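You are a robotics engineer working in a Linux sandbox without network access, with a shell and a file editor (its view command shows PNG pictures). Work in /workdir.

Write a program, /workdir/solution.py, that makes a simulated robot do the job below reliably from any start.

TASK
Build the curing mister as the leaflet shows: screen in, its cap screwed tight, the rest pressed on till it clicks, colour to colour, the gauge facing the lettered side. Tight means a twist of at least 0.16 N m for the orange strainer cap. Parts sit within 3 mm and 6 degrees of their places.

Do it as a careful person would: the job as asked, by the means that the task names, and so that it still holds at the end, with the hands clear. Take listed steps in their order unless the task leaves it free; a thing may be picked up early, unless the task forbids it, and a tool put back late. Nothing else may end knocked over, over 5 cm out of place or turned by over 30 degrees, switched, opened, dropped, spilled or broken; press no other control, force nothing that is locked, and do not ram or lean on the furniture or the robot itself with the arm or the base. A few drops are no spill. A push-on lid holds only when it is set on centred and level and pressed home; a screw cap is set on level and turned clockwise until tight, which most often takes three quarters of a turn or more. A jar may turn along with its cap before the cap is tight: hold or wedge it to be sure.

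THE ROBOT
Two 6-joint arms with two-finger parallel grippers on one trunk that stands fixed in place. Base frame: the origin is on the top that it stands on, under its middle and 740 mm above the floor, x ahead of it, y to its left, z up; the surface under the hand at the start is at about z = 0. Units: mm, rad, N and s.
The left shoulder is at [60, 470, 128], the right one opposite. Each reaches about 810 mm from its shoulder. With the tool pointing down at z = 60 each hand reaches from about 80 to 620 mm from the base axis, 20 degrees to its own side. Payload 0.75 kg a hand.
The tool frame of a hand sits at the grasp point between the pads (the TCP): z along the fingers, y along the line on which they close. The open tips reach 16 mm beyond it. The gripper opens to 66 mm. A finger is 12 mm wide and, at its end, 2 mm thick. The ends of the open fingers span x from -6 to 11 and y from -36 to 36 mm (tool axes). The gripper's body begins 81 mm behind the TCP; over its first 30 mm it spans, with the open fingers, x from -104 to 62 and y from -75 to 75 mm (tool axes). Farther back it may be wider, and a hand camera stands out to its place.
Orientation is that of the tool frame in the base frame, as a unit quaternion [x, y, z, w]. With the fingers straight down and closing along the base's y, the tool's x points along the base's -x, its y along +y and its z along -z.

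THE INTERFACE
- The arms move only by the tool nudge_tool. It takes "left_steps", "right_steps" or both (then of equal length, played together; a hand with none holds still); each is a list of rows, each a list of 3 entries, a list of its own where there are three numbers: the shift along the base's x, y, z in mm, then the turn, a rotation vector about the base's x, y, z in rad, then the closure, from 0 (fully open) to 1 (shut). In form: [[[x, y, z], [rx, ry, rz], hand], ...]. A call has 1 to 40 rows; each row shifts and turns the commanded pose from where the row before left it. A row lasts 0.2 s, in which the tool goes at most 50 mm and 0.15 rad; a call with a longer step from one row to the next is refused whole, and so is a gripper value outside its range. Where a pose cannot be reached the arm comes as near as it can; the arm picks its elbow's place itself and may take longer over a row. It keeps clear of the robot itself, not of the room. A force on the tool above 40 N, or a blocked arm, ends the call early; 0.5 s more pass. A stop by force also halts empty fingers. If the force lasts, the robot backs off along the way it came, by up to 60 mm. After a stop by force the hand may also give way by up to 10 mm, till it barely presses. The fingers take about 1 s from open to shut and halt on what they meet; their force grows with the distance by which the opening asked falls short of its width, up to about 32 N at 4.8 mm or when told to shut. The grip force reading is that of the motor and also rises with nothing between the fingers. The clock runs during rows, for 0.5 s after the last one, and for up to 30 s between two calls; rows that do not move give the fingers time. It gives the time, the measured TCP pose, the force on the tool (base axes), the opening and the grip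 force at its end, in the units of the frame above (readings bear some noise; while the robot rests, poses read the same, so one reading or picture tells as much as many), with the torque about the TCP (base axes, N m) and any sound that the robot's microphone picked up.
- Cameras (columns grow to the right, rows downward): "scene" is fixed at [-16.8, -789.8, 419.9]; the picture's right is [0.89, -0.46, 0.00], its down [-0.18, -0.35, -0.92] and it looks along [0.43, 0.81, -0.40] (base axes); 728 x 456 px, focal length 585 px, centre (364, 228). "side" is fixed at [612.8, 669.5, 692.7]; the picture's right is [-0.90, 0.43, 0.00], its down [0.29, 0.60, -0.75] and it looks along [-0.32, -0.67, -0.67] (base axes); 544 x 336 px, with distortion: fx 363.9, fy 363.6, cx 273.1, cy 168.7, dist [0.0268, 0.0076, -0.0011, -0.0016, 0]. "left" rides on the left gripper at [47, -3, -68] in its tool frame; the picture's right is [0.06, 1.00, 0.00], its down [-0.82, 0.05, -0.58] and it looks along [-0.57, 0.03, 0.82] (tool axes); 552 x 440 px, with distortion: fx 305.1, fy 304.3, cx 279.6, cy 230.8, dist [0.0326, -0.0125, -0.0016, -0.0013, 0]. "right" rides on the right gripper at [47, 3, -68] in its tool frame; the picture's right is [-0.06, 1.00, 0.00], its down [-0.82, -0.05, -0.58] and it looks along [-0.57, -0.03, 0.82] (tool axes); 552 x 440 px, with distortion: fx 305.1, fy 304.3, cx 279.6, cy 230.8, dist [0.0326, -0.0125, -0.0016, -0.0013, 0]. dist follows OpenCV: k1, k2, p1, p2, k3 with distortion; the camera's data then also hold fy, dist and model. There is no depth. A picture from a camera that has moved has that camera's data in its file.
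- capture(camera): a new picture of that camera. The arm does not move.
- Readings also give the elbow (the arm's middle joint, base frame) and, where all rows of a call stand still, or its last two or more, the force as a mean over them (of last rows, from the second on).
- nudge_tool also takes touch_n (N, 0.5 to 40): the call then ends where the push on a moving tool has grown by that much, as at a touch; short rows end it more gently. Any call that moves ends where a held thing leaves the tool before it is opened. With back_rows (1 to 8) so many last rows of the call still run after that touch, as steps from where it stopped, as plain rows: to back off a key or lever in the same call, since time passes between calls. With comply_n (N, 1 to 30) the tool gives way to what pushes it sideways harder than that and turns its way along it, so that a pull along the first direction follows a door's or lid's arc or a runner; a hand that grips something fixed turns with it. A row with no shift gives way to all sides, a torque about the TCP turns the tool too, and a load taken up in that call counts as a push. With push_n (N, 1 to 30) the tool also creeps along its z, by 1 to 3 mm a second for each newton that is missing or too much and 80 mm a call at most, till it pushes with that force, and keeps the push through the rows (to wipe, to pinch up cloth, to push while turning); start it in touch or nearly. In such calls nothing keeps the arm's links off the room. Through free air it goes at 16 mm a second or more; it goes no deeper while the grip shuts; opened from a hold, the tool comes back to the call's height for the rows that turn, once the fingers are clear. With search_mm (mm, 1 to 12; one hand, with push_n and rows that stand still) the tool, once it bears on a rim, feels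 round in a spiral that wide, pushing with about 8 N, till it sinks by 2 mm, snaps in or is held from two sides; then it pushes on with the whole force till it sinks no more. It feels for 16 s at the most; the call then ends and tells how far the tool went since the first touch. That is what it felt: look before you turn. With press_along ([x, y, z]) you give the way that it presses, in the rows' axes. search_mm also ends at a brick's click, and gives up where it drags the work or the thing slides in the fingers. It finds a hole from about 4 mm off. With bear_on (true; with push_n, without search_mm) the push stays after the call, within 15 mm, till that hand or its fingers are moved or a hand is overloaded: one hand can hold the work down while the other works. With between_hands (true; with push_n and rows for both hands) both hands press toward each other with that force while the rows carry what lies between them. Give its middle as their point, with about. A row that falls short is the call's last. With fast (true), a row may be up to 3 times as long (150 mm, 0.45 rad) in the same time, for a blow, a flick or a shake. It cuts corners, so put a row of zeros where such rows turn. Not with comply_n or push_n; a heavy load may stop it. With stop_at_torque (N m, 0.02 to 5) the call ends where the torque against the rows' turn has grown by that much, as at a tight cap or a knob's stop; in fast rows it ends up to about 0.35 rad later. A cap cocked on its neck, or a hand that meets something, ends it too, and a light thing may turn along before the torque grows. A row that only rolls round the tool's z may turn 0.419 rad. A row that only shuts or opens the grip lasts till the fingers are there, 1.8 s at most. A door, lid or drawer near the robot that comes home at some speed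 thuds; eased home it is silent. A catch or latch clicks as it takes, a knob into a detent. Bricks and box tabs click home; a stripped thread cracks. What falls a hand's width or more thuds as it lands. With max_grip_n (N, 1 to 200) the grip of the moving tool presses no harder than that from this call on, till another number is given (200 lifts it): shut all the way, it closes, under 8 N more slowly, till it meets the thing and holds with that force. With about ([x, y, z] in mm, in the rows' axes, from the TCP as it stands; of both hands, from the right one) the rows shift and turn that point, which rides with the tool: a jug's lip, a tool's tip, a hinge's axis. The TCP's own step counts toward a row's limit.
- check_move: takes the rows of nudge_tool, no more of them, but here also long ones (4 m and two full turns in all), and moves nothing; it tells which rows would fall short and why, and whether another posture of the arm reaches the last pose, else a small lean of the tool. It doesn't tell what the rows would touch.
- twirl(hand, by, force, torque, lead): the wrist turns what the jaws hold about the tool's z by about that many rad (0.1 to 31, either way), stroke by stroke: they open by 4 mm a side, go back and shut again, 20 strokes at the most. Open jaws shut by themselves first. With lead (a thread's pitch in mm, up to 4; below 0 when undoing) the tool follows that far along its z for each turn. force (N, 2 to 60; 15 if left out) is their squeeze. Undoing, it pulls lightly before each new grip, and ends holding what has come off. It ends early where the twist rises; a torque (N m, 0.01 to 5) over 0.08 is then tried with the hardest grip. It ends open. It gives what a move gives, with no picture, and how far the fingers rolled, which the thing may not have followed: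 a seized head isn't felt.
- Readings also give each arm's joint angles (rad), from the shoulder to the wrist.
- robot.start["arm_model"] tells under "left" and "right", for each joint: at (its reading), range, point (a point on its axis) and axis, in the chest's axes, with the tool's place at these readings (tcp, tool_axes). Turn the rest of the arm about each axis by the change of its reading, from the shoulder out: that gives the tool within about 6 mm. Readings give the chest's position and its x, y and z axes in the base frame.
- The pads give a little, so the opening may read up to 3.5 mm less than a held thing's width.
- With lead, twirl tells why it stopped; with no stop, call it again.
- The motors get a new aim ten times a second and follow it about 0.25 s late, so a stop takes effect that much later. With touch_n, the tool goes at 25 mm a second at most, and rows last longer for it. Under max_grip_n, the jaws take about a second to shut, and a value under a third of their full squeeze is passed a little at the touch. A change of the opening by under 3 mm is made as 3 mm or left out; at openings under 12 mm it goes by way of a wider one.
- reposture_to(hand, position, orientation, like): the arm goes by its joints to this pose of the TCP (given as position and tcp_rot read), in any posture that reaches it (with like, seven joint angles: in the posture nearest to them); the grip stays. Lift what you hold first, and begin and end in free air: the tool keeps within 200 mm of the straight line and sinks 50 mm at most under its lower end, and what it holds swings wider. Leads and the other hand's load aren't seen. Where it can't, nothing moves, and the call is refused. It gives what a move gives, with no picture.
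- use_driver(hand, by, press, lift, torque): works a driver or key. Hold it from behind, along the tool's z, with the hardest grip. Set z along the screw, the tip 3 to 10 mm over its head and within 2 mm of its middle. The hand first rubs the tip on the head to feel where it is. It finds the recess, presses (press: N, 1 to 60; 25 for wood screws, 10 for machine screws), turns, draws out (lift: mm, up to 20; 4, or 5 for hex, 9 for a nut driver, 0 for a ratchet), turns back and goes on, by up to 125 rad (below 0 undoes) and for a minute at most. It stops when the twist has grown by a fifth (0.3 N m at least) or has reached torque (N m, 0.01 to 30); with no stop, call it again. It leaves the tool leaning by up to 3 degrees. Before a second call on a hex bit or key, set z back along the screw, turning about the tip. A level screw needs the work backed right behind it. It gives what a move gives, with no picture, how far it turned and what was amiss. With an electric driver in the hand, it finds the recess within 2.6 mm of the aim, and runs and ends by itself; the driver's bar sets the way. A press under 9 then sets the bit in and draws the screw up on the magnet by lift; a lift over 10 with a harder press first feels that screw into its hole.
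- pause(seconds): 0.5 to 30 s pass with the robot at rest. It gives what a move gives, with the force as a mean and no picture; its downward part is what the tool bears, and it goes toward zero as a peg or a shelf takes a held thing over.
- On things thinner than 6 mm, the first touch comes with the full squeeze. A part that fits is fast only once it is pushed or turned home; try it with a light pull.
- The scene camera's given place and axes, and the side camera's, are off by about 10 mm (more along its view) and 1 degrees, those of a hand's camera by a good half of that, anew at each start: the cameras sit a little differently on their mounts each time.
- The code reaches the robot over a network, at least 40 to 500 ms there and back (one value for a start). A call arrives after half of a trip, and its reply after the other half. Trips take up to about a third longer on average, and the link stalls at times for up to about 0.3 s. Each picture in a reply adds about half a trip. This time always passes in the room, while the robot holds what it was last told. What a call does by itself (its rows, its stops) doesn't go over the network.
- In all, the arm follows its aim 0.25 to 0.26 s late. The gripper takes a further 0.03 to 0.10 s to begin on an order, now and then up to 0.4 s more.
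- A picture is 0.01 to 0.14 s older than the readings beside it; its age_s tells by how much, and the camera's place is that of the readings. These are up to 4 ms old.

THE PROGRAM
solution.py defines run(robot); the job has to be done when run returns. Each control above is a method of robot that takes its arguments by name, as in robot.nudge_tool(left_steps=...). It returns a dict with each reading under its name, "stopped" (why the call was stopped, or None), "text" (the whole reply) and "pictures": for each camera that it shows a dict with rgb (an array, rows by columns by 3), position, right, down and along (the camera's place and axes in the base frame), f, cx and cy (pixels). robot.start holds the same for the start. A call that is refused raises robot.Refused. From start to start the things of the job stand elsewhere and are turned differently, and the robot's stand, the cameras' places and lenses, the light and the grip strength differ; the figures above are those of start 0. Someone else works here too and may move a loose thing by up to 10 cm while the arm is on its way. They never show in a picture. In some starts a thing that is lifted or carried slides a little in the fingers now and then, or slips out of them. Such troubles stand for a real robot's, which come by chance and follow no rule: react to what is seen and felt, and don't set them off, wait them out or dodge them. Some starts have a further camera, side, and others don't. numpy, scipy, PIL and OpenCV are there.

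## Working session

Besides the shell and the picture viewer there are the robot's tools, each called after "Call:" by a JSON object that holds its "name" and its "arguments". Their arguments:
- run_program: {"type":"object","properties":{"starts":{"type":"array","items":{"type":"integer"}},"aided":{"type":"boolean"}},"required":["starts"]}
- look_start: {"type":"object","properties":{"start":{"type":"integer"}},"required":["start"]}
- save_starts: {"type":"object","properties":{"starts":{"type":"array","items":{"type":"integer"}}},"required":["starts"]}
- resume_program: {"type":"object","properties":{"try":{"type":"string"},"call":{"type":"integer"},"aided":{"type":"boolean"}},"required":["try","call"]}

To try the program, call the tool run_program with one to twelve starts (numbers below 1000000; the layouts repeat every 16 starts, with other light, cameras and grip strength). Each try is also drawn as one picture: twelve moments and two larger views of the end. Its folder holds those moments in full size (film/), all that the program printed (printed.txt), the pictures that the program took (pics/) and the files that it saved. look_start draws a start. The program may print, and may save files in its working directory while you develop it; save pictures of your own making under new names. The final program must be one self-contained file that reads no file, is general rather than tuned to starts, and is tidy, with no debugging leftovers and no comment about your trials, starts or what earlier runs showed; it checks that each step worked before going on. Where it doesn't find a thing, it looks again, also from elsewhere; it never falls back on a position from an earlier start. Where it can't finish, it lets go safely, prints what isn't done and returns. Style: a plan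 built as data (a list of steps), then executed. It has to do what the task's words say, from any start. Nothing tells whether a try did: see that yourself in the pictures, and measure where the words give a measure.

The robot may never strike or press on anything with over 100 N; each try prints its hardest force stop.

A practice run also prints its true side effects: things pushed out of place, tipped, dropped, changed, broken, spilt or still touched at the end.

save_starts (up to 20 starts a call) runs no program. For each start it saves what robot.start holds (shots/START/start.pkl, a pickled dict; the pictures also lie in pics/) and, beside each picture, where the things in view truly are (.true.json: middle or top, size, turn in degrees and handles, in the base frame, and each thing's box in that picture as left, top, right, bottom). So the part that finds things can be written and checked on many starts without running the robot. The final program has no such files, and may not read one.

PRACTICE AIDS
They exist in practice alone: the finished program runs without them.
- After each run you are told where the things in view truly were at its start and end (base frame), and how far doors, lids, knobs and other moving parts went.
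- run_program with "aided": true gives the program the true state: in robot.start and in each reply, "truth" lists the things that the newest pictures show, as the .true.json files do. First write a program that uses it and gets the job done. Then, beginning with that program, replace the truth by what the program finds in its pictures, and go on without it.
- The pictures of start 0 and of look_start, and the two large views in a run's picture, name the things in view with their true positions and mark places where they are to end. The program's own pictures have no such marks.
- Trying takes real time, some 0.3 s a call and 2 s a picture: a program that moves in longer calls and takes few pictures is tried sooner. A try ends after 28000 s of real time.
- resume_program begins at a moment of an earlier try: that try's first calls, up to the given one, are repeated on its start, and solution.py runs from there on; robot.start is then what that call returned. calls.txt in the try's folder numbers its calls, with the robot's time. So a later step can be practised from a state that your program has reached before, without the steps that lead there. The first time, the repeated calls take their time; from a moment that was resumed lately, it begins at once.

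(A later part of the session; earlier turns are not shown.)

```bash
cd /workdir && cat src/70_watching.py src/90_plan.py src/25_parts.py
```

```text
# ---------------------------------------------------------------- getting about and looking

class Watcher:
    """Moves the arms through the room, one at a time, and keeps the room's model up to date."""

    def __init__(self, robot):
        self.calibration = Calibration()
        self.room = Room(self.calibration)
        self.arms = [Arm(robot, hand, self.calibration) for hand in SIDES]
        self.planner = Planner(self.room, self.arms)
        self.active, self.block_in_doubt = None, False
        self.rejected, self.last_seen, self.surveys_for = [], {}, []

    @staticmethod
    def rest_joints(arm):
        return arm.joints_for(shift(270, -440 * arm.side, 290) @ turn(Y, np.pi))

    def park(self):
        if self.active:
            self.travel(self.active, self.rest_joints(self.active))
            self.active = None

    def use(self, arm):
        if arm is not self.active:
            self.park()
            self.active = arm

    def travel(self, arm, joints, width=None):
        """Goes to the joint readings by a clear way, after parking the other arm; the fingers may open on the way."""
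        self.use(arm)
        arm.take_aim()
        if width is not None and width < arm.width:
            arm.set_width(width)
        path = self.planner.path(arm, joints, arm.width)
        if not arm.follow(path):
            arm.straight(shift(z=30) @ arm.tool)
            raise Setback("the arm was stopped on its way")
        if width is not None and width > arm.width + 3:
            arm.set_width(width)

    def nearest_arm(self, point):
        return min(self.arms, key=lambda arm: norm(point - shoulder(arm.side)) - 60 * (arm is self.active))

    def look_at(self, arm, point, distance, elevation, earlier=(), but=None):
        self.use(arm)
        self.travel(arm, self.planner.viewpoint(arm, point, distance, elevation, earlier, but), None if arm.held else OPEN_WIDTH)
        return arm.look()

    def fold(self, arm):
        """Takes the arm up and to its rest; a stretched arm reads its own friction as a force that may stop it at first."""
        arm.follow([arm.joints - [0, 0.15, 0, 0, 0, 0]], free=False)
        if not any(arm.follow([self.rest_joints(arm)], free=False) for _ in range(6)):
            raise Setback("the arm does not get to its rest")

    def get_ready(self):
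        """Parks the arms and finds out how the cameras sit on the hands."""
        for arm in self.arms:
            self.fold(arm)
        for arm in self.arms:
            arm.take_aim()
            for angle in np.array([0, 50, -50, 100]) * DEG:
                arm.follow([self.rest_joints(arm) + [0, 0, 0, 0, 0, angle]])
                views, widths = [], []
                for width in (28, OPEN_WIDTH):
                    arm.set_width(width)
                    views.append(arm.look())
                    widths.append(arm.width)
                mount = fit_mount(views, widths, arm.given_mount)
                if mount is not None:
                    arm.mount = mount
                    break
            else:
                raise Setback("the fingers do not show in the pictures")

    def others_than_block(self, arm, view):
        held = [(arm.held.shape, view.tool @ arm.grasp)] if arm.held else []
        return held + [(part.shape, part.pose) for part in self.room.loose() if self.room.beyond_block(part.middle()) < 80]

    def take_in(self, arm, view, fit):
        """Calibrates on a fit of the block, if it is a good one; a very good one may overrule what was known."""
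        good = fit.support > 0.5 and fit.count > 14 and self.calibration.observe(arm.hand, view.reading, view.tool, fit)
        if not good and fit.support > 0.65 and fit.count > 100 and abs(fit.pose[2, 3] - BLOCK_TOP) < 12:
            self.calibration.loosen_all()
            good = self.calibration.observe(arm.hand, view.reading, view.tool, fit)
        arm.place_view(view)
        return good

    def block_in_place(self, arm, view, extra=()):
        fit = fit_edges(self.room.assembly, self.room.block, [view], stiffness((8, 8, 8, 3, 3, 3)),
                        self.others_than_block(arm, view) + list(extra), (12, 8, 5, 3, 2, 2))
        return self.take_in(arm, view, fit)

    def find_block(self, arm, count, anew=True):
        """Looks at the block from several sides. anew: it may be anywhere; else only this arm's calibration is in doubt."""
        room, views, good = self.room, [], 0
        middle = room.block[:3, 3] if room.block[2, 3] else np.array([380, 40, BLOCK_TOP])
        for attempt in range(count + 5):
            target = room.block[:3, 3] if good else middle + RANDOM.normal(size=3) * [20, 40, 0] * min(attempt, 3)
            views.append(self.look_at(arm, target, 230 if good else 330, 52 if good else 62, views))
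            if good and self.block_in_place(arm, views[-1]):
                good += 1
            else:
                fit = search_block(room.assembly, views[-1], self.others_than_block(arm, views[-1]), room.block)
                if fit.support > 0.62 and fit.count > 150:
                    if anew or attempt > count:
                        self.calibration.restart_block(fit.pose)
                        good = 0
                    good += self.take_in(arm, views[-1], fit)
            if good >= count:
                return views
        raise Setback("the block is not to be seen")

    def sweep(self, arm, places):
        return [self.look_at(arm, np.array([x, 40 - arm.side * y, 15.0]), 270, 62) for x, y in places]

    def note(self, found):
        for part, (_, pose) in found.items():
            part.pose, part.confirmed = pose, False

    def admits(self, part, points, centre=None, radius=np.inf):
        """Where a part may be: in the work area, near the centre, and not where a close look has ruled it out."""
        allowed = self.room.in_work_area(points) & (norm(points[:, :2] - (0 if centre is None else centre[:2])) < radius)
        for other, place in self.rejected:
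            allowed &= (other is not part) | (norm(points - place) > 15)
        return allowed

    def survey(self):
        """Calibrates both arms on the block, then finds the board and all loose parts."""
        room, views = self.room, []
        for arm in self.arms:
            views += self.find_block(arm, 4 if room.board is None else 2, anew=not views)[:2]
            views += self.sweep(arm, ((470, 210), (500, 400), (320, 430), (170, 330), (300, 260), (170, 130)))
        for view in views:
            self.arms[view.hand == "right"].place_view(view)
        if room.board is None:
            room.board = search_board(views, room.block, room.assembly).pose
        for on_block in (False, True):
            missing = [part for part in room.parts.values() if not (part.fitted or part.held) and (part.pose is None or not on_block)]
            hints = [(part, part.pose) for part in missing if part.pose is not None]
            for part in missing:
                part.pose = None
            self.note(locate(room, missing, views, self.admits, on_block, 4 if len(missing) < 4 else 2, hints))
        self.rejected = [(part, place) for part, place in self.rejected if part.pose is not None]

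    def search_near(self, part, centre):
        """Looks for a part that has moved or fallen."""
        arm, views = self.nearest_arm(centre), []
        for _ in range(2):
            views.append(self.look_at(arm, centre * [1, 1, 0] + [0, 0, 15], 270, 65, views))
        for on_block in (False, True):
            if part.pose is None:
                self.note(locate(self.room, [part], views, lambda part, points: self.admits(part, points, centre, 220), on_block, 3))

    def inspect(self, part, earlier):
        """Makes sure from close by, and not as in the earlier views, what the part is and how it rests; returns the views."""
        room, centre, views = self.room, part.middle(), []
        arm = self.nearest_arm(centre)
        for elevation in (55, 42, 70):
            if len(views) < 2:
                with suppress(Setback):
                    views.append(self.look_at(arm, centre, 125 + 0.6 * part.length, elevation, earlier + views, part))
        rivals = [other for other in room.parts.values() if not (other.fitted or other.confirmed or other is part)
                  and (other.pose is None or set(other.colours) & set(part.colours) and norm(other.middle() - centre) > 70)]
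        hints, part.pose = [(part, part.pose)], None
        found = locate(room, [part] + rivals, views, lambda other, points: norm(points - centre) < (60 if other is part else 20),
                       room.beyond_block(centre) < 30, 3, hints) if views else {}
        found = {other: match for other, match in found.items() if match[0] > (0.45 if other is part else 0.6)}
        self.note(found)
        for other in found:
            other.confirmed = other.round or right_way_round(other, other.pose, views) > 0.03
        if part not in found:
            self.rejected.append((part, centre))
            self.last_seen[part] = centre
        return views

    def find(self, part):
        """Sees to it that the part's pose is known for sure."""
        surveys, views = self.surveys_for.count(part), []
        for _ in range(8):
            if part.pose is not None and part.confirmed:
                return
            if part.pose is not None:
                views = self.inspect(part, views)
            elif part in self.last_seen:
                self.search_near(part, self.last_seen.pop(part))
            elif self.surveys_for.count(part) <= min(surveys, 3):
                self.surveys_for.append(part)
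                self.survey()
        if part.pose is None or not part.confirmed:
            raise Setback("it is not to be found")
# ---------------------------------------------------------------- the plan

@dataclass(frozen=True)
class Step:
    action: str
    part: str = None
    after: str = None


ROUNDS = 6
RISERS = ("green", "yellow", "red")
PREPARATION = [Step("get_ready"), Step("survey")]
PLAN = [[Step("drop_in", "screen")],
        [Step("screw_on", "strainer cap", after="screen")],
        [Step("press_on", colour + " riser") for colour in RISERS],
        [Step("press_on", colour + " nozzle", after=colour + " riser") for colour in RISERS],
        [Step("press_on", "gauge")],
        [Step("press_on", colour + " knob") for colour in RISERS],
        [Step("press_on", "hose tail"), Step("press_on", "drain cap")]]


def attempt(builder, step):
    """Tries a step once; returns what went wrong, or None."""
    parts = builder.room.parts
    if step.after and not parts[step.after].fitted:
        return f"the {step.after} has to come first"
    try:
        getattr(builder, step.action)(*[parts[step.part]] if step.part else [])
    except Exception as trouble:
        for remedy in (builder.recover, builder.recover, builder.recover, builder.finish):
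            with suppress(Exception):
                remedy()
                break
        return str(trouble) or repr(trouble)


def work_off(builder, steps):
    """Tries the steps in turn, those that fail a few times over; returns what went wrong with those that are left."""
    troubles = dict.fromkeys(steps)
    for _ in range(ROUNDS):
        troubles = {step: trouble for step in troubles if (trouble := attempt(builder, step))}
    return troubles


def run(robot):
    builder, troubles = Builder(robot), {}
    for step in PREPARATION:
        troubles = troubles or work_off(builder, [step])
    if troubles:
        troubles |= {step: "not begun" for stage in PLAN for step in stage}
    else:
        left_over = [step for stage in PLAN for step in work_off(builder, stage)]
        troubles = work_off(builder, left_over)
    troubles |= work_off(builder, [Step("finish")])
    for step, trouble in troubles.items():
        print(f"not done: {step.part or step.action}: {trouble}")
# ---------------------------------------------------------------- the board, the block and the parts

BOARD_TOP, BOARD_HALF = 12.0, np.array([165, 420])
PEGS = [(62, y) for y in (-365, -295, -225, 235, 320)]
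BLOCK_TOP, BLOCK_HALF, WASHER, SPIGOT_LENGTH = 37.0, np.array([150, 55]), 3.0, 10.5
WELL, WELL_TOP = (-116, 24), 22.0
DIAL_MIDDLE = np.array([0, -9.9, 40])
SPIGOTS = {"gauge": (-46, 30, 4.9, "steel"), "drain cap": (-119, -36, 3.9, "black"), "hose tail": (-51, -31, 4.9, "blue"),
           "red riser": (14, 30, 4.9, "red"), "yellow riser": (67, 30, 4.9, "yellow"), "green riser": (120, 30, 4.9, "green"),
           "red knob": (14, -31, 3.9, "red"), "yellow knob": (67, -31, 3.9, "yellow"), "green knob": (120, -31, 3.9, "green")}


def slab(half, profile):
    return [(sx * (half[0] - inset), sy * (half[1] - inset), z) for sx in (-1, 1) for sy in (-1, 1) for inset, z in profile]


def block_shape(fitted=()):
    """The block and the parts on it. The origin is the middle of the top face; the lettered side faces -y."""
    cones = [cone("brass", 0, WELL_TOP, 16.4, at=WELL + (0,))]
    hulls = [("block", slab(BLOCK_HALF, ((2, 0), (0, -2), (0, -23.5), (1.5, -25))))]
    for x, y, radius, colour in SPIGOTS.values():
        cones.append(cone("brass", WASHER, WASHER + SPIGOT_LENGTH, radius, at=(x, y, 0)))
        if colour == "steel":
            hulls.append((colour, [(x + 12.4 * np.cos(a), y + 12.4 * np.sin(a), z)
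                                   for a in np.arange(6) * 60 * DEG for z in (0, WASHER)]))
        else:
            cones.append(cone(colour, 0, WASHER, 12.45, at=(x, y, 0)))
    for part in fitted:
        cones += list(part.shape.cones + np.r_[part.seat, np.zeros(7)])
    return Shape(cones, hulls, edge_step=2.2, face_step=7.0)


BOARD = Shape([cone("wood", 0, 12, 4.5, at=peg + (0,)) for peg in PEGS],
              [("wood", slab(BOARD_HALF, ((1, 0), (0, -1), (0, -BOARD_TOP))))], edge_step=4.0, face_step=18.0)


@dataclass(frozen=True)
class Hold:
    """Where the pads go: at a height and half a width apart, along y turned by spin about z and then by slant about x.

    A makeshift hold only serves to get a part out of a tight place.
    """
    height: float
    radius: float
    spin: float = 0.0
    slant: float = 0.0
    makeshift: bool = False


@dataclass(eq=False)
class Part:
    """seat: where its origin belongs on the block; entry: how far above that it first meets its spigot or well.

    ledge: the height at which shut fingers can bear on it; lying: its tilt when it lies; bore: its socket's radius;
    hides_foot: seen from above, its foot cannot be told from its washer; faint: it hardly stands out from a grey top.
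    """
    name: str
    shape: Shape
    colours: tuple
    length: float
    holds: list
    seat: tuple
    ledge: float = 0.0
    entry: float = SPIGOT_LENGTH
    lying: float = 90 * DEG
    bore: float = 0.0
    round: bool = True
    reversible: bool = False
    stands_on_head: bool = False
    hides_foot: bool = False
    faint: bool = False
    confirmed: bool = False
    pose: np.ndarray = None
    held: bool = False
    fitted: bool = False

    def middle(self, pose=None):
        pose = self.pose if pose is None else pose
        return pose[..., :3, 3] + pose[..., :3, 2] * self.length / 2


def make_parts():
    """All the parts by name, those that are hardest to mistake first."""
    def on_spigot(name, height=0.0):
        return SPIGOTS[name][:2] + (WASHER + height,)

    def makeshift(*rows):
        return [Hold(*row, makeshift=True) for row in rows]

    def by_its_ends(length):
        return makeshift((length / 2, length / 2, 0, 90))

    risers, knobs, nozzles = [], [], []
    for colour, length in (("red", 78), ("yellow", 103), ("green", 128)):
        riser = [cone(colour, 0, 17.4, 10.45), cone(colour, 17.4, 18.2, 10.45, 9.6), cone("white", 18.2, length - 14, 6.95),
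                 cone("white", length - 14, length - 9.8, 8.8), cone("brass", length - 9.8, length - 0.5, 3.9)]
        knob = [cone(colour, 0, 13.4, 8.9), cone(colour, 13.4, 15.3, 8.9, 14.2), cone(colour, 15.3, 25.9, 14.2),
                cone(colour, 25.9, 26.9, 14.2, 13.2)]
        nozzle = [cone(colour, 0, 19.2, 9.5), cone(colour, 19.2, 23, 9.5, 5), cone("brass", 23, 28, 4.45, 3.6)]
        risers.append(Part(colour + " riser", Shape(riser, face_step=5.0), (colour,), length,
                           [Hold(13, 10.5)] + makeshift((34, 7), (length - 26, 7)), on_spigot(colour + " riser"), 18, lying=91.3 * DEG))
        knobs.append(Part(colour + " knob", Shape(knob), (colour,), 27, [Hold(20.5, 14.2)] + by_its_ends(27),
                          on_spigot(colour + " knob"), 27, lying=93 * DEG, stands_on_head=True))
        nozzles.append(Part(colour + " nozzle", Shape(nozzle, face_step=3.5), (colour,), 28, [Hold(11, 9.5)] + by_its_ends(28),
                            on_spigot(colour + " riser", length - 10), 20, entry=10))
    dial = dict(at=(0, 0, 40), axis=(0, 1, 0))
    gauge = [cone("steel", 0, 17.3, 10.45), cone("steel", 17.3, 21, 4.2), cone("black", -8.8, 9.7, 19.85, **dial),
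             cone("white", -9.9, -8.8, 17.5, **dial)]
    gauge_holds = [Hold(40, 20, 90), Hold(40, 20, -90), Hold(40, 9.3), Hold(40, 9.3, 180)] + makeshift(
        *[(height, radius, spin, slant) for spin in (-90, 90)
          for height, radius, slant in ((9, 10.5, 0), (40, 20, -45), (40, 20, -23), (40, 20, 23), (40, 20, 45))])
    tail = [cone("blue", 0, 17.5, 10.45), cone("blue", 17.5, 25, 8.5, 6.4)] + [cone("blue", z, z + 7, 7.6, 6.4) for z in (25, 32, 39)]
    screen = [cone("white", 0.3, 1.1, 10.7, 11.3), cone("white", 1.1, 5, 11.3), cone("mesh", 5, 37, 10.85),
              cone("white", 37, 40.9, 11.3), cone("white", 40.9, 41.7, 11.3, 10.7)]
    others = [Part("strainer cap", Shape([cone("orange", 0, 38.9, 20.7), cone("orange", 38.9, 41.5, 20.7, 17.7)], face_step=6.0),
                   ("orange",), 42, [Hold(30, 20.7)] + makeshift((19, 20.7), (9, 20.7)), WELL + (8,), entry=WELL_TOP - 8, bore=17),
              Part("gauge", Shape(gauge, face_step=5.0), ("black", "steel"), 60, gauge_holds,
                   on_spigot("gauge"), 60, lying=92 * DEG, round=False),
              Part("hose tail", Shape(tail), ("blue",), 46, [Hold(13.5, 10.5)] + makeshift((33, 7.5)) + by_its_ends(46),
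                   on_spigot("hose tail"), 17.5, lying=96 * DEG, hides_foot=True),
              Part("screen", Shape(screen), ("white", "mesh"), 42, [Hold(33, 11)] + makeshift((21, 11)) + by_its_ends(42),
                   WELL + (0,), entry=WELL_TOP, reversible=True, faint=True),
              Part("drain cap", Shape([cone("black", 0, 18.5, 9.47), cone("black", 18.5, 19.9, 9.47, 8.4)], face_step=3.0),
                   ("black",), 20, [Hold(12, 9.45)] + by_its_ends(20), on_spigot("drain cap"), 20, bore=4.3)]
    return {part.name: part for part in risers + knobs + nozzles + others}
```

```bash
cd /workdir && cat src/50_arm.py && cat src/38_room.py
```

```text
# ---------------------------------------------------------------- one arm

OPEN_WIDTH = 66.0
JOINT_STIFFNESS = np.array([125.0, 220, 400, 30, 37, 20])
FRICTION_PUSH = 13.0  # Up to this, a push that is read may be only the joints' friction.


class Lag:
    """A Kalman filter per joint for how far it trails its aim: an offset, and friction against its way."""

    def __init__(self, side):
        self.side, self.ways = side, np.zeros(6)
        self.state = np.tile([0.0, 1.0], (6, 1))
        self.covariance = np.tile(np.diag([0.3 * DEG, 0.15]) ** 2, (6, 1, 1))

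    def usual(self, joints):
        """The usual sag and friction of the joints; the shoulder's grow with the reach."""
        reach = norm(links(self.side, joints)[1][:2, 3] - shoulder(self.side)[:2])
        return (np.array([0, 0.6 - 0.004 * reach, 0, 0, -0.2, 0]) * DEG,
                np.array([0.15, 0.25 + 0.0019 * reach, 0.3, 0.1, 0.15, 0.1]) * DEG)

    def expected(self, joints, ways):
        sag, friction = self.usual(joints)
        return sag + self.state[:, 0] + self.state[:, 1] * friction * ways

    def learn(self, aim, joints, travel, slid):
        """Takes in where the joints that slid came to rest, unless they are so far off that they must have met something."""
        self.covariance[:, 0, 0] += (0.05 * DEG) ** 2 + (0.006 * norm(travel)) ** 2
        self.covariance[:, 1, 1] += (0.1 * norm(travel)) ** 2 * (self.covariance[:, 1, 1] < 0.02)
        surprise = aim - joints - self.expected(joints, self.ways)
        if abs(surprise).max() < 2.5 * DEG:
            terms = np.c_[np.ones(6), self.usual(joints)[1] * self.ways] * (slid | (surprise * self.ways > 0))[:, None]
            spread = np.einsum("jab,jb->ja", self.covariance, terms)
            gain = spread / ((spread * terms).sum(1, keepdims=True) + (0.15 * DEG) ** 2)
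            self.state = np.clip(self.state + gain * surprise.clip(-DEG, DEG)[:, None], [-1.6 * DEG, 0.3], [1.6 * DEG, 2.5])
            self.covariance -= gain[:, :, None] * spread[:, None]


class Arm:
    """Moves one arm by its joints, making up for their friction, and takes its camera's pictures."""

    def __init__(self, robot, hand, calibration):
        self.robot, self.hand, self.side, self.calibration = robot, hand, SIDES[hand], calibration
        self.reply, self.heard, self.lag = robot.start, "", Lag(self.side)
        self.aim, self.closure = self.joints, 1 - self.width / OPEN_WIDTH
        self.mount = self.given_mount = inv(self.reading) @ View(robot.start["pictures"][hand]).reported
        self.held = self.grasp = self.radius = None
        self.failed_postures = []

    @property
    def reading(self):
        return frame(Rotation.from_quat(self.reply[self.hand + "_tcp_rot"]).as_matrix(), self.reply[self.hand + "_position"])

    @property
    def joints(self):
        return inverse(self.side, self.reading)

    @property
    def tool(self):
        return self.calibration.true_tool(self.hand, self.reading)

    @property
    def width(self):
        return self.reply[self.hand + "_width"]

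    @property
    def push(self):
        return self.reply[self.hand + "_contact_force"][2]

    @property
    def clicked(self):
        return "snap" in self.heard or "click" in self.heard

    def joints_for(self, tool):
        return self.calibration.joints_for(self.hand, tool)

    def tool_at(self, joints):
        return self.calibration.tool_at(self.hand, joints)

    def take_note(self, reply):
        """Keeps the reply to a motion; False if the motion was cut short, which leaves the aim where the arm is."""
        self.reply, self.heard = reply, self.heard + str(reply.get("heard") or "")
        if reply["stopped"] or "out of reach" in reply["text"]:
            self.aim, self.lag.ways = self.joints + self.lag.expected(self.joints, 0), np.zeros(6)
            return False
        return True

    def take_aim(self):
        """Commands the aim outright, since the steps sent so far need not add up to it."""
        pose = forward(self.side, self.aim)
        with suppress(self.robot.Refused):
            self.take_note(self.robot.reposture_to(hand=self.hand, position=pose[:3, 3].tolist(), like=np.insert(self.aim, 2, 0).tolist(),
                                                   orientation=Rotation.from_matrix(pose[:3, :3]).as_quat().tolist()))

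    def send(self, aims, **options):
        """Plays joint aims as rows, split where they are too long; False if the motion was cut short."""
        rows, pose = [], forward(self.side, self.aim)
        for aim in aims:
            rates = np.c_[jacobian(self.side, self.aim) @ (aim - self.aim), jacobian(self.side, aim) @ (aim - self.aim)]
            count = int(max(norm(rates[:3].T).max() / 42, norm(rates[3:].T).max() / 0.125, abs(aim - self.aim).max() / 0.14)) + 1
            for target in forward(self.side, np.linspace(self.aim, aim, count + 1)[1:]):
                step, pose = between(pose, target), target
                pieces = int(max(norm(step[:3]) / 49, norm(step[3:]) / 0.148)) + 1
                rows += [[(step[:3] / pieces).tolist(), (step[3:] / pieces).tolist(), float(np.clip(self.closure, 0, 1))]] * pieces
            self.aim = aim
        return all(self.take_note(self.robot.nudge_tool(**{self.hand + "_steps": rows[first:first + 40]}, **options))
                   for first in range(0, len(rows), 40))

    def follow(self, path, free=True, **options):
        """Goes through the joint readings given, leading each joint by its lag; free: nothing will be touched."""
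        start, ways, aims = self.joints, self.lag.ways, []
        turned_at, idle = start, (abs(np.array(path) - start) < 0.03 * DEG).all(0)
        for here, there in zip([start, *path], path):
            before, ways = ways, np.where(abs(there - here) > 0.03 * DEG, np.sign(there - here), ways)
            turned_at = np.where(ways != before, here, turned_at)
            if (ways != before)[:3].any() and abs(there - here).max() > 0.01:
                aims.append(here + self.lag.expected(here, ways))
            aims.append(there + self.lag.expected(there, ways))
        if not self.send(np.where(idle, self.aim, aims + aims[-1:]), **options):
            return False
        self.lag.ways = ways
        if free and self.push < FRICTION_PUSH:
            self.lag.learn(self.aim, self.joints, self.joints - start, (self.joints - turned_at) * ways > 0.15 * DEG)
        return True

    def relax(self):
        """Takes the aim back to where the arm is, so that it no longer presses."""
        self.lag.ways = np.zeros(6)
        for _ in range(2):
            self.send([self.joints + self.lag.expected(self.joints, 0)] * 2)

    def straight(self, target, step=8.0, **options):
        start = self.tool
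        way = between(start, target)
        count = int(max(norm(way[:3]) / step, norm(way[3:]) / 0.08)) + 1
        return self.follow([self.joints_for(moved(start, way * share)) for share in np.arange(1, count + 1) / count], **options)

    def jacobian_at(self, point):
        """Motion of a point that rides with the tool, and the tool's turn, per turn of each joint."""
        rates = jacobian(self.side, self.joints)
        rates[:3] += np.cross(rates[3:].T, point - self.tool[:3, 3]).T
        return rates

    def fine_step(self, target, point):
        """Joint steps for a small, exact move of a point of the tool; the wrist stands in for big joints that would stick."""
        wanted = self.joints_for(target) - self.joints
        used = (wanted * self.lag.ways > 0.12 * DEG) | (abs(wanted) > np.array([0.3, 0.35, 0.4, -1, -1, -1]) * DEG)
        rates = self.jacobian_at(point) / np.array([0.15, 0.15, 1.0, DEG, DEG, DEG])[:, None]
        step = np.zeros(6)
        step[used] = np.linalg.lstsq(rates[:, used], rates @ wanted, rcond=None)[0]
        return step

    def settle(self, target, point, sideways, upward, tries=6, free=True):
        """Steers until the point, given where it is to be, is there within the tolerances (mm)."""
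        in_tool = apply(inv(target), point)
        for _ in range(tries):
            miss = point - apply(self.tool, in_tool)
            if norm(miss[:2]) < sideways and abs(miss[2]) < upward and norm(between(self.tool, target)[3:]) < 1.5 * DEG:
                return True
            went = self.follow([self.joints + self.fine_step(target, point - miss)], free or miss[2] > 0)
            if not went or self.push > 1.5 * FRICTION_PUSH:
                break
        return False

    def wiggle_to(self, target, point, radius, force):
        """Goes to a pose close by and bears down there, while the wrist leads a point of the tool round in circles."""
        angles = np.linspace(0, 8 * np.pi, 25)[1:, None]
        shares = angles / angles[-1]
        circles = np.c_[np.cos(angles), np.sin(angles)] * radius * np.minimum(shares / 0.6, (1 - shares) / 0.1).clip(0, 1)
        path = (self.joints + self.fine_step(target, point) * (3 * shares).clip(0, 1)
                + self.wind_up(point, force) * (3 * shares - 0.7).clip(0, 1))
        path[:, 3:5] += circles @ np.linalg.pinv(self.jacobian_at(point)[:2, 3:5], 0.2).T
        return self.follow(list(path), free=False)

    def wind_up(self, point, force):
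        """How far beyond their places the joints must aim for a point of the tool to press down with a force."""
        return -force * self.jacobian_at(point)[2] / 1000 / JOINT_STIFFNESS

    def twist(self, point):
        """The torque on the tool about the upright axis through a point, in N m and anticlockwise."""
        lever = (self.tool[:3, 3] - point) / 1000
        return (self.reply[self.hand + "_torque"] + np.cross(lever, self.reply[self.hand + "_contact_force"]))[2]

    def set_width(self, width, **options):
        self.closure = 1 - width / OPEN_WIDTH
        self.send([self.aim], **options)

    def look(self):
        reply = self.robot.capture(camera=self.hand)
        view, self.heard = View(reply["pictures"][self.hand]), self.heard + str(reply.get("heard") or "")
        view.hand, view.reading = self.hand, view.reported @ inv(self.given_mount)
        view.blockers = finger_scene(inv(self.mount), self.width)
        self.place_view(view)
        return view

    def place_view(self, view):
        view.tool = self.calibration.true_tool(self.hand, view.reading)
        view.camera = view.tool @ self.mount
# ---------------------------------------------------------------- the room, as obstacles

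TABLE_USED = 570.0  # To either side of the robot; beyond it lie other people's things.


def solid(pose, half, radius=0.0):
    """A box with these half sizes, widened in x and y by a radius; without width that is a cylinder."""
    return np.r_[inv(pose)[:3].ravel(), half, radius]


def frame_along(axis, position):
    across = unit(np.cross([0.3, 0.5, 0.81], axis))
    return frame(np.c_[across, np.cross(axis, across), axis], position)


def cylinders(shape, pose):
    """Solids that enclose the shape's cones."""
    return [solid(pose @ frame_along(piece[3:6], piece[:3] + piece[3:6] * piece[6] / 2), (0, 0, piece[6] / 2), piece[7:9].max())
            for piece in shape.cones]


def distances(solids, points):
    """Signed distance from each point to each solid."""
    solids = solids.astype(np.float32)
    x, y, z = (abs(points.astype(np.float32) @ solids[:, 4 * i:4 * i + 3].T + solids[:, 4 * i + 3]) - solids[:, 12 + i]
               for i in range(3))
    across = np.hypot(np.maximum(x, 0), np.maximum(y, 0)) + np.minimum(np.maximum(x, y), 0) - solids[:, 15]
    return np.hypot(np.maximum(across, 0), np.maximum(z, 0)) + np.minimum(np.maximum(across, z), 0)


def clearance(solids, centres, radii, enough=30.0):
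    """For each set of spheres, its distance from the solids, counted up to `enough`."""
    solids, least = np.array(solids), np.full(len(centres), enough)
    for group in np.array_split(np.arange(len(radii)), -(-len(radii) // 8)):
        points = centres[:, group]
        middle = points.mean(1)
        extent = (norm(points - middle[:, None]) + radii[group]).max(1)
        near = distances(solids, middle) < (extent + least)[:, None]
        for index in np.nonzero(near.any(0))[0]:
            rows = near[:, index]
            gaps = distances(solids[index:index + 1], points[rows].reshape(-1, 3)).reshape(-1, len(group)) - radii[group]
            least[rows] = np.minimum(least[rows], gaps.min(1))
    return least


def gripper_spheres(width):
    """Rows of centre and radius in the tool frame: the fingers, and the rest with some margin."""
    fingers, rest = [], [(53, 0, -82, 15), (38, 0, -97, 15), (20, 0, -85, 17), (-20, 0, -85, 17), (-7, 0, -120, 40),
                         (-7, 0, -155, 42), (0, 0, -195, 44), (0, 0, -225, 42), (-50, 0, -122, 21)]
    for side in (-1, 1):
        for back in (1.2, 5, 10, 17, 26, 37, 50):
            radius = min(10, 1 + 0.22 * back)
            fingers += [(x, side * (width / 2 + PAD_SLOPE * back + radius), FINGER_TIP - back, radius)
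                        for x in np.linspace(-2.5 - 0.365 * back + 0.7 * radius, 7.4 + 0.22 * back - 0.7 * radius, 3)]
        rest += [(x, side * (width / 2 + 18), -62, 16) for x in (-13, 12)] + [(-97, side * 10, -122, 21), (-75, side * 10, -110, 21)]
        rest += [(x, side * y, -85, 19) for x in (-8, 8) for y in (14, 39, 64)]
    return np.array(fingers), np.array(rest, float)


def foot_room(side, joints):
    """About how far the hand is from the zone around the arm's foot that the robot keeps it out of."""
    foot, spheres = shift(*shoulder(side)[:2]), np.array([(0, 0, -29, 49), (0, 0, -90, 70), (-100, 0, -115, 20)], float)
    return clearance([solid(foot, (0, 0, 45), 100), solid(foot, (0, 0, 134), 24)],
                     apply(forward(side, joints), spheres[:, :3]), spheres[:, 3], 100.0)


def shape_spheres(shape, pose):
    """Spheres that roughly fill the shape."""
    rows = []
    for piece in shape.cones:
        radius, length = piece[7:9].max(), piece[6]
        inset = min(0.6 * radius, length / 2)
        for height in np.linspace(inset, length - inset, int((length - 2 * inset) / radius + 1.9)) if length > 5 else ():
            rows.append([*apply(pose, piece[:3] + piece[3:6] * height), radius])
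    return np.array(rows)


class Room:
    """What is known of the things on the table."""

    def __init__(self, calibration):
        self.calibration, self.parts = calibration, make_parts()
        self.board, self.assembly = None, block_shape()

    @property
    def block(self):
        return self.calibration.block

    def seat(self, part, block=None):
        return (self.block if block is None else block) @ shift(*part.seat)

    def on_spigot(self, part, pose):
        """Whether the part, at this pose, only needs pressing down."""
        miss = between(self.seat(part), pose)
        askew = tilt_of(pose) if part.round else norm(miss[3:])
        return part.ledge > 0 and norm(miss[:2]) < 3 and miss[2] < part.entry - 2 and askew < 6 * DEG

    def set_fitted(self, part, fitted):
        part.fitted, part.pose = fitted, None
        self.assembly = block_shape([other for other in self.parts.values() if other.fitted])

    @contextmanager
    def apart(self, part, height):
        """Treats a part on the block as a thing of its own for a while, this high over its seat."""
        self.set_fitted(part, False)
        part.pose = self.seat(part) @ shift(z=height)
        try:
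            yield
        finally:
            self.set_fitted(part, True)

    def loose(self, but=None):
        return [part for part in self.parts.values() if part.pose is not None and part is not but]

    def unseen_risers(self):
        return [part for part in self.parts.values() if part.pose is None and part.length > 70 and not (part.fitted or part.held)]

    def scene(self, near, but=None):
        """The things that can hide what is at a point."""
        return [(self.assembly, self.block)] * bool(norm(self.block[:3, 3] - near) < 300) + [
            (part.shape, part.pose) for part in self.loose(but) if norm(part.middle() - near) < 60 + part.length]

    def floors(self):
        board = [] if self.board is None else [solid(self.board @ shift(z=-BOARD_TOP), (*BOARD_HALF, BOARD_TOP))]
        return [solid(shift(z=-50), (3000, 3000, 50))] + board

    def things(self, but=None):
        """The robot's fixed parts and all that has been found, with room for what has not."""
        found = [solid(shift(z=50), (0, 0, 55), 55), solid(shift(-20, 20, 400), (0, 0, 400), 65)]
        for side in SIDES.values():
            foot = shift(*shoulder(side)[:2])
            found += [solid(foot, (0, 0, 22), 108), solid(foot, (0, 0, 330), 66),
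                      solid(shift(y=side * (TABLE_USED + 540)), (2000, 500, 100))]
        if self.board is None:
            return found + [solid(shift(450), (350, 600, 140)), solid(shift(700), (130, 400, 310))]
        leaflet = self.board @ shift(180, 0, -BOARD_TOP) @ turn(Y, 30 * DEG) @ shift(40, 0, 150)
        found += [solid(leaflet, (43, 218, 165)), solid(self.board @ shift(450), (70, 2000, 2000)),
                  solid(self.block @ shift(z=-13), (*BLOCK_HALF, 13))]
        unseen = [part.length for part in self.unseen_risers()]
        found += [solid(self.board @ shift(*peg), (0, 0, max(unseen + [12])), 5 + 6 * bool(unseen)) for peg in PEGS]
        return found + cylinders(self.assembly, self.block) + [
            piece for part in self.loose(but) for piece in cylinders(part.shape, part.pose)]

    def beyond_board(self, points):
        """How far the points are outside the board's outline; negative inside."""
        return (abs(apply(inv(self.board), points)[..., :2]) - BOARD_HALF).max(-1)

    def beyond_block(self, points):
        return (abs(apply(inv(self.block), points)[..., :2]) - BLOCK_HALF).max(-1)

    def ground(self, points, margin=0.0):
        return np.where(self.beyond_block(points) < 0, BLOCK_TOP, BOARD_TOP * (self.beyond_board(points) < margin))

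    def gap(self, part, poses, margin=0.0):
        """How far the part hovers over what it would rest on, with the board taken as larger by the margin."""
        cones = part.shape.cones
        ends = apply(poses, np.vstack([cones[:, :3] + cones[:, 3:6] * cones[:, 6:7] * share for share in (0, 0.5, 1)]))
        radii = np.r_[cones[:, 7], cones[:, 7:9].mean(1), cones[:, 8]]
        slants = np.tile(norm(rotate(poses, cones[:, 3:6])[..., :2]), 3)
        return (ends[..., 2] - radii * slants - self.ground(ends, margin)).min(-1)

    def in_work_area(self, points):
        """True around the board, off the robot's feet and the leaflet."""
        x, y = np.moveaxis(apply(inv(self.board), points)[..., :2], -1, 0)
        feet = np.minimum(*[norm(points[..., :2] - shoulder(side)[:2]) for side in SIDES.values()])
        return ((self.beyond_board(points) < 190) & (feet > 105) & (norm(points[..., :2]) > 50)
                & (abs(points[..., 1]) < TABLE_USED) & ~((x > 182) & (abs(y) < 212)))
```

```bash
cd /workdir && grep -n "press_on_ledge" runs/02[6-9]*/log.txt | cut -c1-200 | head -80; cat dev/spy.py | head -150
```

```text
runs/027_start67/log.txt:387: 711  1216   62    press_on_ledge gauge 5.5
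runs/027_start68/log.txt:299: 613  1196  189    press_on_ledge gauge 5.3
runs/027_start71/log.txt:157: 374   632   37    press_on_ledge yellow riser 6.8
runs/027_start71/log.txt:404: 761  1352   73    press_on_ledge green knob 5.0
runs/027_start72/log.txt:136: 341   598   35    press_on_ledge green riser 5.0
runs/027_start72/log.txt:233: 473   839   50    press_on_ledge green nozzle 7.8
runs/027_start72/log.txt:268: 521   914   54    press_on_ledge yellow nozzle 7.0
runs/027_start72/log.txt:321: 598  1044   60    press_on_ledge red nozzle 7.5
runs/027_start73/log.txt:207: 465   846   43    press_on_ledge red riser 5.0
runs/027_start73/log.txt:280: 581  1046   53    press_on_ledge yellow nozzle 9.0
runs/027_start73/log.txt:319: 640  1148   56    press_on_ledge red nozzle 6.4
runs/027_start73/log.txt:364: 694  1237   61    press_on_ledge gauge 6.1
runs/027_start73/log.txt:497: 903  1661   85    press_on_ledge hose tail 7.2
runs/027_start75/log.txt:447: 832  1573   77    press_on_ledge red knob 5.0
runs/027_start76/log.txt:490: 846  1754   76    press_on_ledge drain cap 6.4
runs/027_start77/log.txt:140: 385   656   39    press_on_ledge green riser 6.5
runs/027_start77/log.txt:299: 613  1070   58    press_on_ledge red nozzle 9.2
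runs/027_start77/log.txt:455: 830  1438   71    press_on_ledge hose tail 6.2
runs/027_start78/log.txt:135: 373   610   36    press_on_ledge green riser 7.4
runs/028_start81/log.txt:190: 426   774   65    press_on_ledge yellow riser 10.1
runs/028_start81/log.txt:327: 606  1105   86    press_on_ledge red nozzle 7.8
runs/028_start81/log.txt:362: 656  1177   90    press_on_ledge gauge 5.8
runs/028_start82/log.txt:161: 386   743   51    press_on_ledge green riser 5.2
runs/028_start82/log.txt:199: 438   830   54    press_on_ledge yellow riser 6.0
runs/028_start82/log.txt:360: 665  1281   74    press_on_ledge gauge 7.7
runs/028_start83/log.txt:166: 390   710   64    press_on_ledge yellow riser 7.4
runs/028_start85/log.txt:168: 422   706   64    press_on_ledge yellow riser 7.4
runs/028_start85/log.txt:318: 643  1074   84    press_on_ledge gauge 6.6
runs/028_start86/log.txt:220: 468   813   75    press_on_ledge red riser 11.9
runs/028_start87/log.txt:145: 387   770   61    press_on_ledge green riser 5.0
runs/028_start87/log.txt:180: 432   859   64    press_on_ledge yellow riser 6.6
runs/028_start87/log.txt:299: 606  1206   78    press_on_ledge yellow nozzle 8.3
runs/028_start87/log.txt:381: 718  1434   86    press_on_ledge green knob 5.2
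runs/028_start88/log.txt:137: 372   698   59    press_on_ledge green riser 5.0
runs/028_start88/log.txt:291: 582  1104   82    press_on_ledge red nozzle 6.4
runs/028_start89/log.txt:159: 372   720   55    press_on_ledge green riser 7.7
runs/028_start89/log.txt:195: 422   804   58    press_on_ledge yellow riser 9.7
runs/028_start89/log.txt:233: 468   888   61    press_on_ledge red riser 5.0
runs/028_start89/log.txt:280: 547  1034   66    press_on_ledge green nozzle 8.8
runs/028_start89/log.txt:318: 599  1136   70    press_on_ledge yellow nozzle 8.6
runs/028_start89/log.txt:470: 818  1554   90    press_on_ledge red knob 5.9
runs/028_start90/log.txt:222: 460   944   65    press_on_ledge green nozzle 8.7
runs/028_start91/log.txt:208: 477   886   64    press_on_ledge yellow riser 6.9
runs/029_start100/log.txt:207: 447   772   63    press_on_ledge yellow riser 5.4
runs/029_start100/log.txt:351: 638  1114   78    press_on_ledge red nozzle 6.0
runs/029_start100/log.txt:393: 689  1196   83    press_on_ledge gauge 7.3
runs/029_start100/log.txt:532: 893  1553  105    press_on_ledge hose tail 5.8
runs/029_start101/log.txt:172: 402   716   62    press_on_ledge yellow riser 7.3
runs/029_start101/log.txt:281: 577  1004   73    press_on_ledge yellow nozzle 9.5
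runs/029_start101/log.txt:345: 663  1151   80    press_on_ledge gauge 7.1
runs/029_start101/log.txt:440: 836  1446  116    press_on_ledge green knob 5.9
runs/029_start84/log.txt:295: 570   995   69    press_on_ledge red nozzle 8.8
runs/029_start84/log.txt:334: 620  1068   73    press_on_ledge gauge 6.7
runs/029_start86/log.txt:272: 554   929   66    press_on_ledge green nozzle 8.9
runs/029_start93/log.txt:211: 451   771   58    press_on_ledge red riser 6.9
runs/029_start93/log.txt:260: 520   884   62    press_on_ledge green nozzle 9.3
runs/029_start93/log.txt:353: 650  1119   71    press_on_ledge red nozzle 5.4
runs/029_start94/log.txt:159: 395   754   55    press_on_ledge green riser 5.0
runs/029_start94/log.txt:348: 654  1259   83    press_on_ledge gauge 5.4
runs/029_start94/log.txt:424: 765  1470   92    press_on_ledge yellow knob 7.8
runs/029_start98/log.txt:245: 528   862   66    press_on_ledge green nozzle 8.0
runs/029_start98/log.txt:349: 670  1100   77    press_on_ledge gauge 5.0
runs/029_start99/log.txt:338: 643  1190   76    press_on_ledge gauge 6.1
import sys,pickle,time,os,traceback,functools
np.set_printoptions(linewidth=220,suppress=True,precision=2)
NAMES={'strainer screen':'screen','orange strainer cap':'strainer cap','pressure gauge':'gauge','blue hose tail':'hose tail','black drain cap':'drain cap'}
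def tname(n): return NAMES.get(n,n.replace(' tap',''))
class G: depth=0; spy=None; b=None; f=open('log.txt','w',buffering=1); rec=open('rec.pkl','wb'); npic=0
def log(*a): print('%4d %5.0f %4.0f'%(G.spy.n,G.spy.last['time'],time.process_time()),' '*G.depth,*a,file=G.f)
def D6(d): return np.r_[d[:3],d[3:]/DEG]
class Spy:
    def __init__(s,robot): s.r=robot; s.start=robot.start; s.Refused=robot.Refused; s.last=robot.start; s.truth={}; s.n=0; s.note(robot.start); G.spy=s
    def note(s,r):
        for t in r.get('truth') or []: s.truth[tname(t['name'])]=t
    def __getattr__(s,n):
        def f(**k):
            try: r=getattr(s.r,n)(**k)
            except s.Refused as e: log('REFUSED',n,e); raise
            s.n+=1; s.note(r)
            if n=='capture': s.pic=r['pictures'][k['camera']]; s.fresh=[tname(t['name']) for t in r.get('truth') or []]
            else:
                s.last=r
                if 'out of reach' in r['text']: log('!! short',[l for l in r['text'].split('\n') if 'out of reach' in l])
                if r['stopped'] or r.get('heard'): log('!! stopped',r['stopped'],'heard',r.get('heard'))
            return r
        return f
def wrap_(owner,name,after=None,before=None,indent=True):
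    old=owner[name] if isinstance(owner,dict) else getattr(owner,name)
    @functools.wraps(old)
    def new(*a,**k):
        if before: log(name,before(*a,**k))
        G.depth+=indent
        try: r=old(*a,**k)
        except Setback as e:
            if not getattr(e,'told',0): e.told=1; log('SETBACK in',name,e)
            raise
        except Exception as e:
            if not getattr(e,'told',0): e.told=1; log('VALUEERROR',traceback.format_exc())
            raise
        finally: G.depth-=indent
        if after:
            m=after(r,*a,**k)
            if m is not None: log(name+'>',m)
        return r
    if isinstance(owner,dict): owner[name]=new
    else: setattr(owner,name,new)
def terr(p,pose):
    t=G.spy.truth.get(p.name)
    if t is None or pose is None: return ''
    return 'err %s tilt %.0f/%.0f'%((p.middle(pose)-t['centre']).round(1),tilt_of(pose)/DEG,t['tilt'])
def lean_of(g): return round(np.arctan2(-g[2,0],-g[2,2])/DEG) if abs(g[1,1])>.5 else round(np.arctan2(norm(g[:2,2]),-g[2,2])/DEG*np.sign(-g[2,0]))
def true_seat(p):
    t=G.spy.truth.get(p.name); b=G.spy.truth.get('mister block')
    if t is None or b is None: return ''
    B=shift(*b['centre'][:2],BLOCK_TOP)@turn(Z,b['yaw']*DEG)
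    return 'TRUE off %s tilt %s yaw %.0f blk %s %s'%((t['centre']-p.middle(B@shift(*p.seat))).round(),t['tilt'],wrap((t['yaw']-b['yaw'])*DEG)/DEG,b['centre'][:2],b['yaw'])
def status(a):
    r=a.reply; return 'F %s T %s w %.1f'%(r[a.hand+'_contact_force'],r[a.hand+'_torque'],a.width)
def on_look(v,a):
    G.npic+=1; v.n=G.npic; b=G.b; R=b.room
    pickle.dump(dict(n=G.npic,call=G.spy.n,hand=a.hand,pic={k:x for k,x in G.spy.pic.items() if k!='rgb'},camera=v.camera,tool=v.tool,reading=v.reading,mount=a.mount,width=a.width,held=a.held and a.held.name,grasp=a.grasp,block=R.block,board=R.board,
      fitted=[p.name for p in R.parts.values() if p.fitted],poses={p.name:p.pose for p in R.loose()},truth={n:G.spy.truth[n] for n in G.spy.fresh},state=R.calibration.state.copy(),guess=R.calibration.block_guess),G.rec); G.rec.flush()
def instrument():
    B=Builder; g=globals()
    wrap_(Arm,'look',on_look,indent=False)
    for n in ('press_on','drop_in','screw_on','inspect','search_near'): wrap_(B,n,before=lambda s,p,*a:p.name,after=(lambda r,s,p,*a:'DONE '+p.name) if n in('press_on','drop_in','screw_on') else None)
    for n in ('get_ready','recover','put_aside','lower_onto','find_block'): wrap_(B,n,before=lambda *a,**k:'')
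    wrap_(B,'survey',before=lambda s:'',after=lambda r,s:'board %s missing %s'%(s.room.board[:2,3],[p.name for p in s.room.parts.values() if p.pose is None and not p.fitted]))
    wrap_(g,'fit_mount',after=lambda r,v,w,m:None if r is not None else 'FAILED')
    wrap_(g,'locate',after=lambda r,room,parts,views,*a:'#%d '%views[-1].n+'; '.join('%s %.2f %s'%(p.name,m,terr(p,P)) for p,(m,P) in r.items()))
    wrap_(B,'take_in',after=lambda r,s,a,v,f:'#%d %s sup %.2f n %d moved %s'%(v.n,r,f.support,f.count,D6(between(s.room.block,f.pose))[[0,1,2,5]].round(1)))
    wrap_(Planner,'route',after=lambda l,s,p,*a:'NO ROUTE' if l is None else '%s lean %d r %.0f cost %.1f spot %s'%(l.arm.hand,lean_of(l.grip),l.radius,l.cost,None if l.spot is None else (l.spot[:3,3].round(),l.spot[:3,2].round(1))))
    wrap_(B,'pick',before=lambda s,p,l:p.name)
    wrap_(B,'set_down',before=lambda s,a,sp,**k:sp[:3,3])
    wrap_(B,'let_go',before=lambda s,a,p,r:status(a))
    wrap_(B,'make_room',before=lambda s,p:p.name); wrap_(B,'press_on_ledge',before=lambda s,a,p,h:'%s %.1f'%(p.name,h)); wrap_(Planner,'in_the_way',after=lambda r,s,p:[o.name for o in r]); wrap_(g,'right_way_round',after=lambda r,p,P,v:'#%d %.2f'%(v[-1].n,r) if p.bore or not p.round else None); wrap_(Calibration,'loosen_all',before=lambda s:''); wrap_(B,'finish',before=lambda s:'')
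    old=g['judge']
    def judge(room,part,guess,views,masked,reaches=(8,5,3,2)):
        m,P=old(room,part,guess,views,masked,reaches)
        if len(reaches)>4: log('judge #%d %.2f moved %s %s'%(views[0].n,m,D6(between(guess,P)).round(1),terr(part,P)))
        return m,P
    g['judge']=judge
    wrap_(g,'find_in_hand',after=lambda f,p,gr,v,o:'#%d sup %.2f n %d change %s y %.1f w %.1f %s'%(v.n,f.support,f.count,D6(between(gr,inv(v.tool)@f.pose)).round(1),(inv(v.tool)@f.pose)[1,3],G.b.active.width,terr(p,f.pose)))
    wrap_(Arm,'settle',after=lambda r,a,t,p,*x,**k:'%s %s'%(r,(apply(a.tool,apply(inv(t),p))-p).round(1)))
    wrap_(Arm,'wiggle_to',after=lambda r,a,*x:'over %s entry %.1f %s'%(G.b.over_seat(a).round(1),a.held.entry,status(a)))
    old_f=Arm.follow
    def follow(a,path,free=True,**k):
        q0,a0,w0,ls=a.joints,a.aim.copy(),a.lag.ways.copy(),a.lag.state.copy()
        r=old_f(a,path,free,**k)
        pickle.dump(dict(move=a.hand,call=G.spy.n,q0=q0,a0=a0,w0=w0,lag=ls,goal=np.array(path[-1]),steps=len(path),aim=a.aim,q=a.joints,ways=a.lag.ways,free=free,ok=r,by=sys._getframe(1).f_code.co_name,F=a.reply[a.hand+'_contact_force']),G.rec)
        if getattr(G,'pressing',0): log('push over',G.b.over_seat(a).round(1) if a.held else (a.tool[:3,3]-G.t0[:3,3]).round(1),'tilt',D6(between(G.t0,a.tool))[3:].round(1),status(a))
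        return r
    Arm.follow=follow
    def bp(s,a): G.pressing=1; G.t0=a.tool; return 'lean %.0f q2 %.2f'%(180-tilt_of(a.tool)/DEG,a.joints[2])
    def ap(r,s,a): G.pressing=0; return r
    wrap_(B,'press_home',before=bp,after=ap)
    wrap_(B,'slides_in',after=lambda r,s,a:'%s %s'%(r,s.over_seat(a))); wrap_(B,'still_on',after=lambda r,s,p,*a:r or None)
    wrap_(B,'sits_right',after=lambda r,s,a,p,*x:'%s %s %s'%(r,terr(p,s.room.seat(p)),true_seat(p)))
    wrap_(B,'fit_on_seat',after=lambda r,s,a,p,v,*x:'#%d %s'%(v.n,None if r is None else D6(r).round(1)))
    wrap_(B,'turn_cap',after=lambda r,s,a,p,*x:'%s w %.1f'%((r*100).round(),a.width))
    wrap_(B,'grip_cap',after=lambda r,s,a,p,*x:'h %.1f w %.1f %s'%(r,a.width,true_seat(p)))
    wrap_(Planner,'stroke',after=lambda r,s,p:'%s %d deg lean %d'%(r[0].hand,5*len(r[1]),lean_of(r[1][0])))
    init=B.__init__
    def ini(s,r): G.b=s; init(s,r)
    B.__init__=ini
real_run=run
def run(robot):
    spy=Spy(robot); instrument(); log(os.getcwd())
    if 'choose' in globals(): choose(spy)
    try: real_run(spy)
    except Exception: log(traceback.format_exc()); raise
    log('END')
def layout(spy):
    t=spy.truth['mister block']['centre']
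    L=[(371,174),(356,97),(371,68),(323,78),(376,28),(375,56),(323,22),(342,100),(335,80),(401,55),(432,14),(324,3),(437,69),(360,7),(350,85),(324,-35)]
    return int(norm(np.array(L)-t[:2]).argmin())
def only(*words):
    PLAN[:]=[st for st in ([s for s in stage if any(w in s.part for w in words)] for stage in PLAN) if st]
```

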